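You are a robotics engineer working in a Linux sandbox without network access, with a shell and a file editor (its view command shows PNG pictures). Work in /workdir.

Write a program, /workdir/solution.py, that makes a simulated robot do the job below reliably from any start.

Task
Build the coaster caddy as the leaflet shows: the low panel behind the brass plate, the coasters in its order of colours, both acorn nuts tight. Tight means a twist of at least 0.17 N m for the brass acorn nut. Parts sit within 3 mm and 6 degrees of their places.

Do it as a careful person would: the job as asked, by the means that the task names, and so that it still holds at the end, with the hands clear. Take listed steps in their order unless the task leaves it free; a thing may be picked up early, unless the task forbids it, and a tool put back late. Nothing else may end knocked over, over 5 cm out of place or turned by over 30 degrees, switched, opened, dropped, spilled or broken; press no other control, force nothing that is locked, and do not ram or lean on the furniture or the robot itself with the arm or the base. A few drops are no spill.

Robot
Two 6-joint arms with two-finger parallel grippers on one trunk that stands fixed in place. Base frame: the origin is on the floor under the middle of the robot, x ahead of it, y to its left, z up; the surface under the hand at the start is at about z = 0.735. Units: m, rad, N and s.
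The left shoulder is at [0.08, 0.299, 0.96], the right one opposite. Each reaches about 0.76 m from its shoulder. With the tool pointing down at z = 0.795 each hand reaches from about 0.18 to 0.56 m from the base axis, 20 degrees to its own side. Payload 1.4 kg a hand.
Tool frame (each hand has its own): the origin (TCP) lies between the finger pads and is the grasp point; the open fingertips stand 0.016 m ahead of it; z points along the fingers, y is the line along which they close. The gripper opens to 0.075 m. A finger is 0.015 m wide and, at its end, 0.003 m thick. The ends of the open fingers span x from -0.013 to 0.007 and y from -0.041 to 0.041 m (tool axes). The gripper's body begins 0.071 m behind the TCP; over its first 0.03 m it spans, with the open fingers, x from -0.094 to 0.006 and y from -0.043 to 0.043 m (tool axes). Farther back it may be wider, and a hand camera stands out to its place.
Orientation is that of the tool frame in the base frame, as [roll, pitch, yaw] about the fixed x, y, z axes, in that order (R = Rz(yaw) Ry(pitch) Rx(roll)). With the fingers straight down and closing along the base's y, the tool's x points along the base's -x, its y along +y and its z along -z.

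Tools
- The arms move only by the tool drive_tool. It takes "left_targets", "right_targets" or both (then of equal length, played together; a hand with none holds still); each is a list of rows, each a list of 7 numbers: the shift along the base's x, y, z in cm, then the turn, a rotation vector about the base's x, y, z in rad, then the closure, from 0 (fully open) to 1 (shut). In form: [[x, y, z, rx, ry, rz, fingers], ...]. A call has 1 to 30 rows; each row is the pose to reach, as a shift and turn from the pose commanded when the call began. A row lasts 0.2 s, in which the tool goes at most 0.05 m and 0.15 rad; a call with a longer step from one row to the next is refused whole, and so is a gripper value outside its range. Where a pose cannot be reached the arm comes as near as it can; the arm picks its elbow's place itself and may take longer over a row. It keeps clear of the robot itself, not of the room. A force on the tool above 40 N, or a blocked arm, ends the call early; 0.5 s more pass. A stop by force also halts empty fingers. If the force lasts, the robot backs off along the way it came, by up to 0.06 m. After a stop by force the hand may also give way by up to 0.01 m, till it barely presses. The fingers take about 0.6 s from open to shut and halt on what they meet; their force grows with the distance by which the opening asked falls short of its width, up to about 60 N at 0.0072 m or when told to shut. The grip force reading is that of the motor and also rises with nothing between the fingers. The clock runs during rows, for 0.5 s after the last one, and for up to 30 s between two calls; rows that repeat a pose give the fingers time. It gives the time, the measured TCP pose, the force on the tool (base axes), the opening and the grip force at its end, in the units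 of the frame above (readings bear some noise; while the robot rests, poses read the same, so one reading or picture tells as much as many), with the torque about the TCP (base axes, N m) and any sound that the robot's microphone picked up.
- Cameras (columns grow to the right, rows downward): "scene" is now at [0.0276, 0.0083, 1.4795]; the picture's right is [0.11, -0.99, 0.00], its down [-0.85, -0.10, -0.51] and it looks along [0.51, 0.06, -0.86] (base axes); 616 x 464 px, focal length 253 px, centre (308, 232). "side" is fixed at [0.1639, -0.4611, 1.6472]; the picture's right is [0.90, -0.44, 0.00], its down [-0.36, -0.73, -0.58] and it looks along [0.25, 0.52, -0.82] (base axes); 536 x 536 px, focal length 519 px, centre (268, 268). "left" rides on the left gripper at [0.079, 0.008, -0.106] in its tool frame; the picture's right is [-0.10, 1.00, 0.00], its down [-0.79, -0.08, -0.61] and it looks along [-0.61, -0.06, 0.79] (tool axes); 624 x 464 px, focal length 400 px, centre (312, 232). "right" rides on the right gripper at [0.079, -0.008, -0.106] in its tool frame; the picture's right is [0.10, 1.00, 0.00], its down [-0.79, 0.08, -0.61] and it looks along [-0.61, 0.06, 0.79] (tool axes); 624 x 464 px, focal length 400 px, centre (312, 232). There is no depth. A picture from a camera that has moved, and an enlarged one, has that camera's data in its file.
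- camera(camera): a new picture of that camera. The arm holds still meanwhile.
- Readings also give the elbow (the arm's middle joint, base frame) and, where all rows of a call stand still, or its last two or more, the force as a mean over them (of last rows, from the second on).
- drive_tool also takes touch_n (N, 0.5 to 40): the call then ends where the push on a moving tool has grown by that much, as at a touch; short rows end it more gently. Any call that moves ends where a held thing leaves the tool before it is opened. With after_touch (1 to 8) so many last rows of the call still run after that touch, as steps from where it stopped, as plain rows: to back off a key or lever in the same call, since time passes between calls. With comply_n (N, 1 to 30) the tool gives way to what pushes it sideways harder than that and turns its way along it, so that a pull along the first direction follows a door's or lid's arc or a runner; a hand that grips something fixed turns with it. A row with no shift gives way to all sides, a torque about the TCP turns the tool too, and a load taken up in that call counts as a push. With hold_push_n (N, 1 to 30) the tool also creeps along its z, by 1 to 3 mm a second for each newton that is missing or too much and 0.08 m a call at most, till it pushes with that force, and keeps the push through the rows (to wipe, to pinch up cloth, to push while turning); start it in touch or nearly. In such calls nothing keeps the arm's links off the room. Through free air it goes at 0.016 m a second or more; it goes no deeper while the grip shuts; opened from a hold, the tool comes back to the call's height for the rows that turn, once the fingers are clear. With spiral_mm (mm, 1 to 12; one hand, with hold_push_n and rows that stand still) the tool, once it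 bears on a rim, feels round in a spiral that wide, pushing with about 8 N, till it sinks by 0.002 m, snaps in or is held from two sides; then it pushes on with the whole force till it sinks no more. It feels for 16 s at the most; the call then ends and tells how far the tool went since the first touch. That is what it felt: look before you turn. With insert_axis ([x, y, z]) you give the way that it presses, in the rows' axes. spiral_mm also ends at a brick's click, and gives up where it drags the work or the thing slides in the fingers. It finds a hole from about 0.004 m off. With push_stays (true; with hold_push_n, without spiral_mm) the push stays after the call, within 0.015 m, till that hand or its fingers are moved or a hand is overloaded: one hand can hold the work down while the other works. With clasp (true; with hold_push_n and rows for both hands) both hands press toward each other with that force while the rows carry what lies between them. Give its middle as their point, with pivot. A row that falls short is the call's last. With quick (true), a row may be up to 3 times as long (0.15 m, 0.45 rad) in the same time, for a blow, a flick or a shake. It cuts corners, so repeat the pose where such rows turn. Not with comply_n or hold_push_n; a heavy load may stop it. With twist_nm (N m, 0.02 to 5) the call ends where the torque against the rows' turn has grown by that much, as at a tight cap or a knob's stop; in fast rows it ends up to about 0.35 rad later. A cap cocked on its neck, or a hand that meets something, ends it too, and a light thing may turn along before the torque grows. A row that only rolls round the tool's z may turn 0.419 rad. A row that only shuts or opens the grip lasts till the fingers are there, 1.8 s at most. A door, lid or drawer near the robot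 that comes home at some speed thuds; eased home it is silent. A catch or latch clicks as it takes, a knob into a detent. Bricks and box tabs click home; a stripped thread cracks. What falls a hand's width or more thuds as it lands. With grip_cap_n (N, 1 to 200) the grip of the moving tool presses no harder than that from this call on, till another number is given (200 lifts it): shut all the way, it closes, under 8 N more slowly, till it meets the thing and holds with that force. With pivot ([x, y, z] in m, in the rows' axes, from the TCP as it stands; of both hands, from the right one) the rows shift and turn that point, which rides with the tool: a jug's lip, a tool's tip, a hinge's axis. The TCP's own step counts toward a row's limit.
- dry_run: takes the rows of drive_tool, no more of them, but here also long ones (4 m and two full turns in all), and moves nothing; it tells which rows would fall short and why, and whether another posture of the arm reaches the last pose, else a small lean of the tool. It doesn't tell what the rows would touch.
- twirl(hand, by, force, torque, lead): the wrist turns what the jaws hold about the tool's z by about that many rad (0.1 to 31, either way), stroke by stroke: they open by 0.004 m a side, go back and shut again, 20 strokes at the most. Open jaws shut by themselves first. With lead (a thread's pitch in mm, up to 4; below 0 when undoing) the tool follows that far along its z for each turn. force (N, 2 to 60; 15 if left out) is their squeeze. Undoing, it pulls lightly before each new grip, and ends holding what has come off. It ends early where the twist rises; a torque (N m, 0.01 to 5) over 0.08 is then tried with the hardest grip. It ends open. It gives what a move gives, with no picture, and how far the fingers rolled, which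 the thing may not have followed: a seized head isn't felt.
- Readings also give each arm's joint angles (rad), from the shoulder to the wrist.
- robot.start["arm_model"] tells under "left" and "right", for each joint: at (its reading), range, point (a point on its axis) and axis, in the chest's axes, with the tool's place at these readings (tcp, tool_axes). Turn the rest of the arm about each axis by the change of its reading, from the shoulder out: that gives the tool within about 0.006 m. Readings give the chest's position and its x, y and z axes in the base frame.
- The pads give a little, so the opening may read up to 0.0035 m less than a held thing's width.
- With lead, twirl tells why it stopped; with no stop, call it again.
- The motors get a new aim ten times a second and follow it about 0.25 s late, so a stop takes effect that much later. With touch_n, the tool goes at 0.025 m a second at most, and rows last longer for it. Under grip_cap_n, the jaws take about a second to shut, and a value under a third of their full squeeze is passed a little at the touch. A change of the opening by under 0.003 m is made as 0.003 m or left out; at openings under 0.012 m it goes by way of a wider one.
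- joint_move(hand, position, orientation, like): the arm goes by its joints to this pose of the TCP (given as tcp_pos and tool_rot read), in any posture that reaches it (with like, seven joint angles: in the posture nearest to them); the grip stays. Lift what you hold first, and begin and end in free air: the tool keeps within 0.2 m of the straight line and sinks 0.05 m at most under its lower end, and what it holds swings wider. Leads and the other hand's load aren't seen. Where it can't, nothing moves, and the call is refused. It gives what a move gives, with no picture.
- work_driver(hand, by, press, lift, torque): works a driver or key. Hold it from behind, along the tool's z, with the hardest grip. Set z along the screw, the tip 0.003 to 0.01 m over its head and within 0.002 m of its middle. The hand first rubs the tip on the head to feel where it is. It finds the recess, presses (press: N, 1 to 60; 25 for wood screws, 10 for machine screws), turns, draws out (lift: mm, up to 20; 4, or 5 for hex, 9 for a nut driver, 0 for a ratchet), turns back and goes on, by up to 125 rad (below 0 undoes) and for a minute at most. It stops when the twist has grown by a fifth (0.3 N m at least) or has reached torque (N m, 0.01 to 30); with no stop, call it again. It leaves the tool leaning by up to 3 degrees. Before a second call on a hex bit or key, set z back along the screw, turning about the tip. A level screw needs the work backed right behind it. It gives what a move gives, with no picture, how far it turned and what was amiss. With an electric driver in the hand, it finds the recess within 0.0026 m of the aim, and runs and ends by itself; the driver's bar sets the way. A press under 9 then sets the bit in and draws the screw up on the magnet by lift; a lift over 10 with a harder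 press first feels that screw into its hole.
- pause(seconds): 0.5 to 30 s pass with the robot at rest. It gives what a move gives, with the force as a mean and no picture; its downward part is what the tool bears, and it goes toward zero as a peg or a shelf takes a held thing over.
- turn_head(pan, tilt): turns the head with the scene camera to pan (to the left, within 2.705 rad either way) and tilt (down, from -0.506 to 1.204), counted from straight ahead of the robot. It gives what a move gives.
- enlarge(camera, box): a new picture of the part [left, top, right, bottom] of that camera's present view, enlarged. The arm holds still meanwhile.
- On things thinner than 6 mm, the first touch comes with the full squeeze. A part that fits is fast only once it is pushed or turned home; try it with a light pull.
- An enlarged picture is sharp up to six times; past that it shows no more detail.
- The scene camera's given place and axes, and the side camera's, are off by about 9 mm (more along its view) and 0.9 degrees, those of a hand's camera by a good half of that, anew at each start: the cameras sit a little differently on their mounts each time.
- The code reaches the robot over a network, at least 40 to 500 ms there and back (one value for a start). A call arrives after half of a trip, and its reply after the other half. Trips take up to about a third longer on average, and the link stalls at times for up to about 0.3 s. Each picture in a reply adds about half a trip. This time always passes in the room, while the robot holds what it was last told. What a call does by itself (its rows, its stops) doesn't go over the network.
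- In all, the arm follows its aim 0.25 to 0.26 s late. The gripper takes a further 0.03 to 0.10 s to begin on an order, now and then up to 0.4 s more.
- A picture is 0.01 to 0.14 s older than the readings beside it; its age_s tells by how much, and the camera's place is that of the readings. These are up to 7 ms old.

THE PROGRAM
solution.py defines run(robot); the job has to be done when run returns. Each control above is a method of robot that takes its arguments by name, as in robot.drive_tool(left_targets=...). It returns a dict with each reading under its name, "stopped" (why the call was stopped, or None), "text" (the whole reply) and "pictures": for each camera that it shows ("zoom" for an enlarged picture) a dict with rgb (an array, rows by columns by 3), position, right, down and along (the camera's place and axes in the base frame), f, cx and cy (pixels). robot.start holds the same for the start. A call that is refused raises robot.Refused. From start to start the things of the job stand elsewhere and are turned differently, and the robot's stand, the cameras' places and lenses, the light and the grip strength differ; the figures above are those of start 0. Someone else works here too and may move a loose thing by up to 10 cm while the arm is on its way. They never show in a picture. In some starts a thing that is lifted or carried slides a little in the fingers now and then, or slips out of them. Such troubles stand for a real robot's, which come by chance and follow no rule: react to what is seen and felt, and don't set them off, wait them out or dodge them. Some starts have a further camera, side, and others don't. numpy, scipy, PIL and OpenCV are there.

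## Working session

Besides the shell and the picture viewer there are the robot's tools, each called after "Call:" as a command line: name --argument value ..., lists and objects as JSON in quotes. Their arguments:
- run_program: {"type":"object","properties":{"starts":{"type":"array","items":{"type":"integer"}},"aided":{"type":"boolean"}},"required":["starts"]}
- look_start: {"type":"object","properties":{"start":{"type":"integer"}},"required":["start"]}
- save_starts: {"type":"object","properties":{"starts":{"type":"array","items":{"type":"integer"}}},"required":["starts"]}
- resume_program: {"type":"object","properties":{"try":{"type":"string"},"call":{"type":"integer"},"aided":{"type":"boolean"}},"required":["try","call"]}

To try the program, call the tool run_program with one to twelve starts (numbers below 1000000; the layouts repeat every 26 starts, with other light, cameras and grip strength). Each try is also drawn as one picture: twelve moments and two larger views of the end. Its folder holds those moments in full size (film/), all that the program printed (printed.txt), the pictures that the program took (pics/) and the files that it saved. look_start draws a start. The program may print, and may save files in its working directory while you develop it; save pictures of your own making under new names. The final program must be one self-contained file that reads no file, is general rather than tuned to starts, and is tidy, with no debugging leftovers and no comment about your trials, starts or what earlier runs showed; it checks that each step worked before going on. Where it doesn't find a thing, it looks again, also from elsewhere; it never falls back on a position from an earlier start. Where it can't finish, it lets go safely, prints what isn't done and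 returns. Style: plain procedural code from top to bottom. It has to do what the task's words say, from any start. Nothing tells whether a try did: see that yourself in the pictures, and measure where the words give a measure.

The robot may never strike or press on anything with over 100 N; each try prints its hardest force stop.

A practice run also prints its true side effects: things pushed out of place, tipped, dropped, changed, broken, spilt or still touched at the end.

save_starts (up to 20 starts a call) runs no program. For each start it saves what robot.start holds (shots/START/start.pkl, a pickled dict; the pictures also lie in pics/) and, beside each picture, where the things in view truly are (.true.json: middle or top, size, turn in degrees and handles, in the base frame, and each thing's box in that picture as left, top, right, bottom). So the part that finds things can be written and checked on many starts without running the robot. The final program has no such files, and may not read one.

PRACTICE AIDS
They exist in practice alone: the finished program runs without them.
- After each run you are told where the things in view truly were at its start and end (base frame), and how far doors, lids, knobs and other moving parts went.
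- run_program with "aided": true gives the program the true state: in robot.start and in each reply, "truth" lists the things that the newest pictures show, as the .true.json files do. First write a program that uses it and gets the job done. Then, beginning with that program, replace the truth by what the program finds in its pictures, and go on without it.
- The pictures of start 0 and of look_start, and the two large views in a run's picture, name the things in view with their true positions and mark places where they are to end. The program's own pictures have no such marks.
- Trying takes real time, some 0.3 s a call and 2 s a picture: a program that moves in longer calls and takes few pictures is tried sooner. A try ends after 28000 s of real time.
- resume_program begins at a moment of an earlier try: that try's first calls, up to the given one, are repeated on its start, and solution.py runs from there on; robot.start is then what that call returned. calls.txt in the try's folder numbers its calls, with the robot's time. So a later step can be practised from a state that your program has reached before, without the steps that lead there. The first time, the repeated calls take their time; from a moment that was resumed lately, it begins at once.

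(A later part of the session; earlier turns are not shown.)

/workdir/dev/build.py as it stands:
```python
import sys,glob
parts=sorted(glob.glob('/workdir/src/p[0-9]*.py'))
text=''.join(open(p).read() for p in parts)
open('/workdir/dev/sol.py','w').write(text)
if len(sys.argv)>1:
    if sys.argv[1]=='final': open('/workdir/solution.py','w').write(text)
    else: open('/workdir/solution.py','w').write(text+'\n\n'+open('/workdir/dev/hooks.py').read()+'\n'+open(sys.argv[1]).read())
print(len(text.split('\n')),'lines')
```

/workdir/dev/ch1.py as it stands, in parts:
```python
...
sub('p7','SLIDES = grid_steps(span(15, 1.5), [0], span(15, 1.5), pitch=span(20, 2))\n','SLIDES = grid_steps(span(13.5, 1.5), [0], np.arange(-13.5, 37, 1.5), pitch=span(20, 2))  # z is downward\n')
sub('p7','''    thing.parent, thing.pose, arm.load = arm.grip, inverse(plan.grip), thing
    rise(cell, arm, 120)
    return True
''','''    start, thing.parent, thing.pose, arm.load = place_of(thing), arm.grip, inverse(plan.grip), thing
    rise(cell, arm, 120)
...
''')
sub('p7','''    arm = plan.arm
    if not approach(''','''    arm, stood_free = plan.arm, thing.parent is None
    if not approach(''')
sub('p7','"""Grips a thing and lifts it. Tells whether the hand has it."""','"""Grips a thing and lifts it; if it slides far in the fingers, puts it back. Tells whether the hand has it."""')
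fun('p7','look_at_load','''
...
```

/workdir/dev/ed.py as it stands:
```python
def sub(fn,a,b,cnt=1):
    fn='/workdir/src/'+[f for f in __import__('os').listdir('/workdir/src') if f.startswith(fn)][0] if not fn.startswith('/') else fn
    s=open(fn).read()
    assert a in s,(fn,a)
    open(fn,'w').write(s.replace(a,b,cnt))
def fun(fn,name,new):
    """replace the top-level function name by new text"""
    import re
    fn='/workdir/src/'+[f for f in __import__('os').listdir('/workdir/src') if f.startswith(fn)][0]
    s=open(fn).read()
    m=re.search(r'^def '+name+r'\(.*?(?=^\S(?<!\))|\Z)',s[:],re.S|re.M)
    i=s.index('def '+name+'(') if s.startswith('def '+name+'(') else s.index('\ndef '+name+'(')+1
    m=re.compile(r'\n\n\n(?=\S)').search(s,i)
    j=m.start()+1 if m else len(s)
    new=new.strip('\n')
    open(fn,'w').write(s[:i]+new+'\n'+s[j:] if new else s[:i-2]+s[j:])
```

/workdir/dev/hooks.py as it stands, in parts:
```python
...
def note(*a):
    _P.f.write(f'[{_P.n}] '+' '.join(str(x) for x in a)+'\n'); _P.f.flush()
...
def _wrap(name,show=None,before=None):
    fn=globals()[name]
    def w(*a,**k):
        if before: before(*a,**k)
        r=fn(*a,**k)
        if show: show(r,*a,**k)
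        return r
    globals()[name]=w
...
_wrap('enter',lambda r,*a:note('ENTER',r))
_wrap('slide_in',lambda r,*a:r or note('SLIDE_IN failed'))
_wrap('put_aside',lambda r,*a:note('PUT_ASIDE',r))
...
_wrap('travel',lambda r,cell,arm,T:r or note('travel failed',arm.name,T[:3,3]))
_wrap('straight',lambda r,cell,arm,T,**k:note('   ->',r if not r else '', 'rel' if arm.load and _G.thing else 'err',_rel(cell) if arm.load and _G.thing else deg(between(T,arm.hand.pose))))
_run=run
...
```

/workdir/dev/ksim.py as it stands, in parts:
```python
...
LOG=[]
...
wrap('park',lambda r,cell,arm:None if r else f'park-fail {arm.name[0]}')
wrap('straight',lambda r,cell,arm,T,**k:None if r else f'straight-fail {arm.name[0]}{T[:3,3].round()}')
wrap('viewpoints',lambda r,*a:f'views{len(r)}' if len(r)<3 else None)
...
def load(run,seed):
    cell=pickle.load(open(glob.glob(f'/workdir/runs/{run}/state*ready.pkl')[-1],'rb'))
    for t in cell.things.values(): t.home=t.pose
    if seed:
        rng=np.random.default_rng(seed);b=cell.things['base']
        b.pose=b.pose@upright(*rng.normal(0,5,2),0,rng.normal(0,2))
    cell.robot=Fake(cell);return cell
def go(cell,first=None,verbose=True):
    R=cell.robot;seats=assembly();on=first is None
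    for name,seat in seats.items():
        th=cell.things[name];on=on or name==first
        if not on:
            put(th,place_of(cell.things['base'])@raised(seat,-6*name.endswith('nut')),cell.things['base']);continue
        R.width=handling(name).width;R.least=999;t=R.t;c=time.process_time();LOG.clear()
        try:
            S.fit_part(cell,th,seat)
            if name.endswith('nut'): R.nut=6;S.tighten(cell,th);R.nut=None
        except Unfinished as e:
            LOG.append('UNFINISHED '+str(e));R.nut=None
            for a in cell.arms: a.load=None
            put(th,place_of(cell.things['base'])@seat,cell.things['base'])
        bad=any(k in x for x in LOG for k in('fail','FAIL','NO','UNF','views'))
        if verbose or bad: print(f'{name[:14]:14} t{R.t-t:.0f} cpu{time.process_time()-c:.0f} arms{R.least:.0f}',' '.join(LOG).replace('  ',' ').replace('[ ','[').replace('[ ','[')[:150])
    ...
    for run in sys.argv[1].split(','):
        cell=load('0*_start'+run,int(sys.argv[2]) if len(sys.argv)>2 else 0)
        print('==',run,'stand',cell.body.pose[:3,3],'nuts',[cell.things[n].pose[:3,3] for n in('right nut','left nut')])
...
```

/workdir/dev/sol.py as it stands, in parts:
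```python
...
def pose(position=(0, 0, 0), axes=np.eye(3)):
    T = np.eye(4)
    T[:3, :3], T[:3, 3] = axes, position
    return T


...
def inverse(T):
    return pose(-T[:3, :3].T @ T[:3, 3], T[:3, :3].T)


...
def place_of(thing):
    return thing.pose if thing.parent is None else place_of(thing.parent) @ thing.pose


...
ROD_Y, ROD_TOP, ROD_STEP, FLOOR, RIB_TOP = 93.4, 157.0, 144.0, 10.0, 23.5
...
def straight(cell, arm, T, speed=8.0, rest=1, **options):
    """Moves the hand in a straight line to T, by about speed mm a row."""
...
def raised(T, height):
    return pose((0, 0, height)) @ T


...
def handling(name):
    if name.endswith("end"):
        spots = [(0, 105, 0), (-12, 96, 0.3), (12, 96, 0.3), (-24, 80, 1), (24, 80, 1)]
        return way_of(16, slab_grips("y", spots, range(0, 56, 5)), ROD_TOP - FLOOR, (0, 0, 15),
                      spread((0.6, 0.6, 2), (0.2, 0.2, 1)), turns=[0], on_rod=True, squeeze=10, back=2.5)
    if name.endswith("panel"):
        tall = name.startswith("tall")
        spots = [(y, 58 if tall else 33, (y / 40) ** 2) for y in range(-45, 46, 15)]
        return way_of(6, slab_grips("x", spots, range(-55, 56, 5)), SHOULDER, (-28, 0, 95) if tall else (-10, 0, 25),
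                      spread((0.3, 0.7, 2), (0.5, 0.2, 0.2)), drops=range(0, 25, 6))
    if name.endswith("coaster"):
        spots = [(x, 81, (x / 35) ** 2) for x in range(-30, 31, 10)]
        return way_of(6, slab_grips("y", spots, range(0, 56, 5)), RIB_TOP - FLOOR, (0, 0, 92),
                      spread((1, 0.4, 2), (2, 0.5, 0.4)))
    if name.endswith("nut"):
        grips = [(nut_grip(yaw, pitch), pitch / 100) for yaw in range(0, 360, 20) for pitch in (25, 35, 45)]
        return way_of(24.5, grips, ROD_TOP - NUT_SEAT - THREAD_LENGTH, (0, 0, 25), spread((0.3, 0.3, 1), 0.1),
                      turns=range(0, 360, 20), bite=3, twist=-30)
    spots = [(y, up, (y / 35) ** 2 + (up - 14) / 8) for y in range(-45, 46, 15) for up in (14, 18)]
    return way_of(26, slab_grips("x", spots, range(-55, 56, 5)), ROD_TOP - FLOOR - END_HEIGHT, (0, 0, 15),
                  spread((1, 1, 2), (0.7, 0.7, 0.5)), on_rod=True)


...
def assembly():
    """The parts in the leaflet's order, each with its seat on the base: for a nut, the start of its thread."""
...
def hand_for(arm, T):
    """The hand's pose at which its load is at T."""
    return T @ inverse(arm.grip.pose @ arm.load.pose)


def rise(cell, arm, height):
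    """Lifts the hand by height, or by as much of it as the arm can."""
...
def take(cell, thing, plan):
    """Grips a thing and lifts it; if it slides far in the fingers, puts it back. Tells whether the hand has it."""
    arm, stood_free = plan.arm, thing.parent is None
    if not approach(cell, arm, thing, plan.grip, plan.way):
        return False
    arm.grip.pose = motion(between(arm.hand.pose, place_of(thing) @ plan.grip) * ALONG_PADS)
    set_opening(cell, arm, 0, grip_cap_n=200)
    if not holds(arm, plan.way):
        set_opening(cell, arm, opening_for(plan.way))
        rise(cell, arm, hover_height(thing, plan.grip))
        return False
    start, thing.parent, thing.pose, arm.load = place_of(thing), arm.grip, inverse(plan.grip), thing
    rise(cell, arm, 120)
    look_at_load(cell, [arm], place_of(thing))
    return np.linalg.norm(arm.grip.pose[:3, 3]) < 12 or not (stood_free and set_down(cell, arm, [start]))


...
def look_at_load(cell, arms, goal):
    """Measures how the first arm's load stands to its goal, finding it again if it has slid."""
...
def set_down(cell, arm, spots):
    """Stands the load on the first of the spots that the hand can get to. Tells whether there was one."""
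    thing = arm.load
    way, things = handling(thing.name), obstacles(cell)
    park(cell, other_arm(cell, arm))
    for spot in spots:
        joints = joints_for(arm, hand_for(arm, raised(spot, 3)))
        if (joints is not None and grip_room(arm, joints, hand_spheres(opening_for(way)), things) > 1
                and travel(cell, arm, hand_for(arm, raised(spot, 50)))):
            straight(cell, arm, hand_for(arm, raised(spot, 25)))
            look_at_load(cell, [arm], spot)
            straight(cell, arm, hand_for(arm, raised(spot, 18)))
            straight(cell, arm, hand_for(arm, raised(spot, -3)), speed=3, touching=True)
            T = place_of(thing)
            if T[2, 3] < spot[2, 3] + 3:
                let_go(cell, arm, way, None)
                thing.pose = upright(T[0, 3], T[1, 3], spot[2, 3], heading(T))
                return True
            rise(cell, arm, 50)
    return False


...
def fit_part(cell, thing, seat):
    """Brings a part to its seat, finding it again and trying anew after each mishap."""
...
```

```bash
cd /workdir/dev; export OMP_NUM_THREADS=1; ls /tmp/looks/; timeout 500 python3 t12.py 015_start0 own > /tmp/k1.txt & timeout 500 python3 t12.py 015_start17 own > /tmp/k2.txt; wait; cat /tmp/k1.txt /tmp/k2.txt
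```

```text
015_start0
015_start17
015_start2
015_start24
015_start4
015_start5
016_start62
0051 right end      2 0.73 [-0.9 -0.1  0.7]  | 0.59 [-8.2 -8.5 -3.4] 1s | 0.76 [ 0.6 -0.6 -0.3] 2s
0088 left end       2 0.87 [-1.2 -0.  -0.4]  | 0.86 [-0.1  0.1  0. ] 4s | 0.86 [-0.1  0.1  0. ] 3s
0143 tall panel     2 0.91 [-0.7  0.8  0.3]  | 0.93 [-0.1  0.  -0. ] 3s | 0.93 [-0.1 -0.  -0. ] 2s
0173 low panel      2 0.70 [-0.5  1.3  0.2]  | 0.68 [-0.1  0.1 -0. ] 3s | 0.68 [-3.   0.6  0.1] 3s
0202 first black co 2 0.50 [-0.1 -0.3 -0.8]  | 0.35 [ -3.4 -11.5  -2.5] 2s | 0.32 [ -9.2 -19.4   4.8] 2s
0227 second black c 2 0.37 [-0.4  0.2 -0.5]  | 0.31 [ -2.6 -12.3  -2.5] 2s | 0.15 [ -7.2 -21.6   4.8] 2s
0254 first green co 2 0.79 [0.4 0.2 0.1]  | 0.75 [-2.6  2.   1.8] 2s | 0.42 [-14.1 -17.    4.1] 1s
0280 second green c 2 0.32 [-1.2 -0.7 -0.3]  | 0.48 [-4.1  0.5  2.3] 2s | 0.47 [-5.5  0.   4. ] 2s
0306 first burgundy 2 0.75 [-0.8  0.3 -0.1]  | 0.71 [-8.8 -8.3 -2.6] 2s | 0.62 [-18.1 -12.6   4.5] 2s
0330 second burgund 2 0.83 [-0.5  0.5 -0.4]  | 0.71 [-9.1 -7.2 -2.7] 1s | 0.67 [-18.6 -10.6   4.4] 2s
0355 handle         2 0.75 [ 0.  -0.6  0. ]  | 0.75 [-0.1 -0.   0. ] 3s | 0.74 [-0.1  0.   0. ] 3s
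0380 right nut      2 0.65 [-0.7 -0.2 -0.1]  | 0.48 [-5.8 -9.6 -2.9] 2s | 0.65 [ 0.1 -0.1 -0.1] 2s
0507 left nut       2 0.57 [ 1.1 -0.2  0.3]  | 0.33 [ -4.5 -11.   -2.8] 2s | 0.63 [-1.   0.5  3.8] 2s
0048 right end      2 0.67 [ 0.1  0.2 -0.6]  | 0.73 [ 0.6  0.7 -1.3] 2s | 0.69 [ 0.6  2.4 -1.2] 2s
0082 left end       2 0.80 [-2.3 -0.8 -0.1]  | 0.81 [-0.1  0.1  0. ] 3s | 0.80 [-0.1  0.1  0. ] 3s
0134 tall panel     2 0.84 [-0.  -0.5  0.2]  | 0.85 [ 0.  0. -0.] 3s | 0.84 [-0.  -0.1  0. ] 3s
0180 low panel      2 0.65 [ 0.7  0.4 -0.4]  | 0.65 [-0.6  0.8 -0.3] 3s | 0.66 [-0.6  0.8 -0.4] 3s
0204 first black co 2 0.92 [ 0.4 -0.4  0.3]  | 0.83 [-9.5 -7.5 -2.7] 1s | 0.72 [-19.1 -11.    4.6] 2s
0312 second black c 2 0.77 [ 0.4 -0.3  0.6]  | 0.50 [-6.9 -9.3 -3.2] 1s | 0.78 [-15.5 -15.4   3.9] 1s
0334 first green co 2 0.62 [ 1.  -0.5 -0.3]  | 0.60 [-7.7 -8.9 -2.6] 1s | 0.59 [-16.6 -14.1   4.7] 2s
0356 second green c 2 0.78 [-0.1 -1.3  0.1]  | 0.65 [-6.2 -9.9 -3.1] 2s | 0.55 [-14.1 -16.9   4.3] 2s
0378 first burgundy 2 0.84 [0.  0.6 0. ]  | 0.72 [-9.7 -7.7 -2.7] 1s | 0.59 [-19.2 -11.1   4.5] 1s
0398 second burgund 2 0.71 [-0.2  0.4  0. ]  | 0.59 [-9.2 -7.3 -2.7] 2s | 0.53 [-18.7 -10.8   4.6] 2s
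0422 handle         2 0.73 [0.1 0.3 0.1]  | 0.75 [ 0.2 -0.1  0. ] 2s | 0.74 [0.1 0.1 0. ] 2s
0447 right nut      2 0.88 [-0.3 -0.1  0.2]  | 0.85 [-0.9  0.1  3.8] 2s | 0.85 [-0.9  0.1  4.5] 3s
0462 right nut      2 0.80 [-1.8  0.8  7.4]  | 0.88 [ 0.6  0.  -4. ] 3s | 0.90 [ 0.5  0.7 -6.6] 3s
```

```bash
cd /workdir/dev; export OMP_NUM_THREADS=1; python3 - <<'E'
from ed import *
sub('p7','''    start, thing.parent, thing.pose, arm.load = place_of(thing), arm.grip, inverse(plan.grip), thing
    rise(cell, arm, 120)
    look_at_load(cell, [arm], place_of(thing))
    return np.linalg.norm(arm.grip.pose[:3, 3]) < 12 or not (stood_free and set_down(cell, arm, [start]))
''','''    thing.parent, thing.pose, arm.load = arm.grip, inverse(plan.grip), thing
    rise(cell, arm, 120)
    return True
''')
sub('p7','''    arm, stood_free = plan.arm, thing.parent is None
''','''    arm = plan.arm
''')
sub('p7','"""Grips a thing and lifts it; if it slides far in the fingers, puts it back. Tells whether the hand has it."""','"""Grips a thing and lifts it. Tells whether the hand has it."""')
sub('p6','ROD_TOP - FLOOR, (0, 0, 15),','ROD_TOP - FLOOR, (0, 0, 32),')
E
python3 build.py; timeout 500 python3 t12.py 015_start0 > /tmp/k1.txt & timeout 500 python3 t12.py 015_start17 > /tmp/k2.txt; wait; cat /tmp/k1.txt /tmp/k2.txt
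```

```text
1804 lines
0051 right end      3 0.88 [-1.  -0.4  0.4]  | 0.88 [ 0.1 -0.5 -0. ] 4s | 0.90 [-0.  -0.1 -0. ] 3s
0088 left end       2 0.87 [-1.2 -0.  -0.4]  | 0.86 [-0.1  0.1  0. ] 3s | 0.86 [-0.1  0.1  0. ] 3s
0143 tall panel     3 0.88 [-0.7  0.8  0.3]  | 0.89 [-0.1  0.   0. ] 4s | 0.88 [-0.   0.1 -0. ] 4s
0173 low panel      3 0.80 [-0.1  0.9  0.3]  | 0.80 [-0.2 -0.  -0. ] 5s | 0.80 [-0.2  0.  -0. ] 5s
0202 first black co 3 0.84 [ 0.3 -0.1 -0.3]  | 0.83 [-0.   0.1 -0. ] 5s | 0.83 [-0.  0. -0.] 4s
0227 second black c 3 0.79 [ 0.1 -0.4 -0.2]  | 0.76 [-0.   0.1 -0. ] 4s | 0.79 [ 0.1 -0.  -0.1] 4s
0254 first green co 3 0.89 [ 1.  -0.4  0.3]  | 0.89 [-0.1  0.   0.1] 4s | 0.90 [ 0.1 -0.1 -0.1] 4s
0280 second green c 3 0.68 [-0.6 -1.2  0.2]  | 0.67 [ 0.3 -0.  -0.3] 5s | 0.74 [-0.5  0.2  0.8] 4s
0306 first burgundy 3 0.88 [-0.6  0.2  0.1]  | 0.88 [-0.1  0.1  0. ] 4s | 0.88 [ 0. -0.  0.] 5s
0330 second burgund 3 0.86 [-0.5  0.5 -0.1]  | 0.85 [-0.1  0.1  0.1] 4s | 0.85 [-0.  -0.1  0.1] 4s
0355 handle         3 0.81 [ 0.  -0.6  0.1]  | 0.81 [-0.1 -0.   0. ] 5s | 0.81 [ 0.  0. -0.] 4s
0380 right nut      3 0.77 [-0.6 -0.3 -0.2]  | 0.77 [ 0.  -0.1  0.2] 4s | 0.77 [ 0.1 -0.1 -0.5] 4s
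0507 left nut       2 0.57 [ 1.1 -0.2  0.3]  | 0.33 [ -4.5 -11.   -2.8] 1s | 0.63 [-1.   0.5  3.8] 3s
0048 right end      3 0.87 [0.6 0.4 0.1]  | 0.87 [-0.1  0.  -0. ] 4s | 0.87 [ 0.2 -0.2  0.1] 4s
0082 left end       2 0.80 [-2.3 -0.8 -0.1]  | 0.81 [-0.1  0.1  0. ] 3s | 0.80 [-0.1  0.1  0. ] 3s
0134 tall panel     2 0.84 [-0.  -0.5  0.2]  | 0.85 [ 0.  0. -0.] 2s | 0.84 [-0.  -0.1  0. ] 2s
0180 low panel      2 0.65 [ 0.7  0.4 -0.4]  | 0.65 [-0.6  0.8 -0.3] 3s | 0.66 [-0.6  0.8 -0.4] 3s
0204 first black co 2 0.92 [ 0.4 -0.4  0.3]  | 0.83 [-9.5 -7.5 -2.7] 2s | 0.72 [-19.1 -11.    4.6] 1s
0312 second black c 2 0.77 [ 0.4 -0.3  0.6]  | 0.50 [-6.9 -9.3 -3.2] 2s | 0.78 [-15.5 -15.4   3.9] 1s
0334 first green co 2 0.62 [ 1.  -0.5 -0.3]  | 0.60 [-7.7 -8.9 -2.6] 1s | 0.59 [-16.6 -14.1   4.7] 1s
0356 second green c 2 0.78 [-0.1 -1.3  0.1]  | 0.65 [-6.2 -9.9 -3.1] 1s | 0.55 [-14.1 -16.9   4.3] 1s
0378 first burgundy 2 0.84 [0.  0.6 0. ]  | 0.72 [-9.7 -7.7 -2.7] 1s | 0.59 [-19.2 -11.1   4.5] 1s
0398 second burgund 2 0.71 [-0.2  0.4  0. ]  | 0.59 [-9.2 -7.3 -2.7] 2s | 0.53 [-18.7 -10.8   4.6] 1s
0422 handle         3 0.79 [0.1 0.2 0.2]  | 0.78 [ 0.1 -0.2 -0. ] 4s | 0.77 [ 0.1 -0.   0. ] 4s
0447 right nut      3 0.91 [-0.3 -0.1  0.1]  | 0.89 [-0.6 -0.   2.9] 3s | 0.91 [ 0.1  0.  -0.4] 3s
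0462 right nut      3 0.74 [-1.3 -0.2  7.5]  | 0.82 [ 0.6  0.2 -4.8] 3s | 0.82 [ 0.6 -0.  -3.6] 3s
```

```bash
cd /workdir/dev; export OMP_NUM_THREADS=1; cat > k3.py <<'E'
from ksim import *
for run in sys.argv[1].split(','):
    cell=load('0*_start'+run,0);R=cell.robot;out=f'{run} {cell.body.pose[:2,3].round()} '
    for name in ('right end','left end'):
        R.width=16;LOG.clear()
        try: S.fit_part(cell,cell.things[name],assembly()[name])
        except Unfinished as e: LOG.append('UNFINISHED')
        out+=' | '+' '.join(LOG)
    print(out.replace('  ',' ').replace('[ ','['))
E
timeout 550 python3 k3.py 53,61,69,76,64,67,55,58,59 > /tmp/k1.txt 2>&1 & timeout 550 python3 k3.py 60,62,63,0,2,4,5,17,24 > /tmp/k2.txt 2>&1; wait; cat /tmp/k1.txt /tmp/k2.txt
```

```text
53 [-455. -55.] | r[0  0 105]y-0p45c0.6r8 | r[0  0 105]y-0p30c0.5r8->[-108. -10.] down[-108. -10.] l[0  0 105]y180p35c0.6r8
61 [-449. -58.] | r[0  0 105]y-0p45c0.6r8 | r[0  0 105]y-0p25c0.4r8->[-108. -10.] down[-108. -10.] l[0  0 105]y180p35c0.6r8
69 [-492.  -8.] | r[0  0 105]y-0p45c0.6r8 | r[0  0 105]y-0p30c0.5r8->[-108. -10.] down[-108. -10.] l[0  0 105]y180p50c0.8r7
76 [-511. 148.] | r[0  0 105]y-0p40c0.5r8 | r[0  0 105]y-0p30c0.4r8->[-108.  50.] down[-108.  50.] l[0  0 105]y180p55c1.2r7 views2
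64 [-504.  79.] | r[0  0 105]y-0p40c0.5r8 | r[0  0 105]y-0p30c0.4r8->[-108.  50.] down[-108.  50.] l[0  0 105]y180p55c0.9r8
67 [-499.  88.] | r[0  0 105]y-0p40c0.5r8 | r[0  0 105]y-0p25c0.4r8->[-108.  50.] down[-108.  50.] l[0  0 105]y180p55c0.9r8
55 [-519.  46.] | r[0  0 105]y-0p45c0.6r8 | r[0  0 105]y-0p30c0.5r8->[-108.  20.] down[-108.  20.] l[0  0 105]y180p50c0.8r7
58 [-486.  42.] | r[0  0 105]y-0p40c0.6r8 | r[0  0 105]y-0p25c0.4r8->[-108.  20.] down[-108.  20.] l[0  0 105]y180p50c0.8r8
59 [-479.  54.] | r[0  0 105]y-0p40c0.5r8 | r[0  0 105]y-0p30c0.4r8->[-108.  20.] down[-108.  20.] l[0  0 105]y180p50c0.8r8
60 [-510.  48.] | r[0  0 105]y-0p40c0.6r8 | r[0  0 105]y-0p30c0.4r8->[-108.  20.] down[-108.  20.] l[0  0 105]y180p50c0.7r8
62 [-492.  47.] | r[0  0 105]y-0p40c0.6r8 | r[0  0 105]y-0p30c0.4r8->[-108.  20.] down[-108.  20.] l[0  0 105]y180p50c0.8r8
63 [-510.  47.] | r[0  0 105]y-0p45c0.6r8 | r[0  0 105]y-0p30c0.5r8->[-108.  20.] down[-108.  20.] l[0  0 105]y180p50c0.8r7
0 [-434. -65.] | r[0  0 105]y-0p45c0.6r8 | r[0  0 105]y-0p30c0.5r8->[-108. -10.] down[-108. -10.] l[0  0 105]y180p35c0.5r8
2 [-502.  40.] | r[0  0 105]y-0p40c0.6r8 | r[0  0 105]y-0p30c0.5r8->[-108.  20.] down[-108.  20.] l[0  0 105]y180p50c0.8r8
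4 [-501.  97.] | r[0  0 105]y-0p40c0.5r8 | r[0  0 105]y-0p30c0.4r8->[-108.  50.] down[-108.  50.] l[0  0 105]y180p55c0.9r8
5 [-512.  42.] | r[0  0 105]y-0p40c0.5r8 | r[0  0 105]y-0p30c0.4r8->[-108.  20.] down[-108.  20.] l[0  0 105]y180p50c0.8r8
17 [-502. -10.] | r[0  0 105]y-0p45c0.6r8 | r[0  0 105]y-0p30c0.5r8->[-108. -10.] down[-108. -10.] l[0  0 105]y180p50c0.8r8
24 [-490. 146.] | r[0  0 105]y-0p40c0.6r8 | r[0  0 105]y-0p30c0.4r8->[-108.  50.] down[-108.  50.] l[0  0 105]y180p55c1.2r7 views2
```

```bash
cd /workdir/dev; python3 - <<'E'
from ed import *
sub('p7','''            straight(cell, arm, hand_for(arm, raised(spot, 18)))
            straight(cell, arm, hand_for(arm, raised(spot, -3)), speed=3, touching=True)''','''            for level, speed in ((18, 8), (3, 5), (-2, 3)):
                straight(cell, arm, hand_for(arm, raised(spot, level)), speed, touching=level < 0)''')
sub('/workdir/dev/hooks.py',"_wrap('slide_in'","_wrap('pass_step',lambda r,*a:note('STEP',r))\n_wrap('slide_in'")
sub('/workdir/dev/hooks.py',"lambda r,cell,arm,T,**k:note('   ->'","lambda r,cell,arm,T,*a,**k:note('   ->'")
sub('/workdir/dev/ksim.py',"lambda r,cell,arm,T,**k:None","lambda r,cell,arm,T,*a,**k:None")
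E
python3 build.py e0.py; cat e0.py; export OMP_NUM_THREADS=1; timeout 500 python3 ksim.py 61 0
```

```text
1804 lines
== 61 stand [-448.6  -58.2 -744. ] nuts [array([  49.9, -310. ,   -0. ]), array([  -4.1, -304. ,   -0. ])]
total 1097
```

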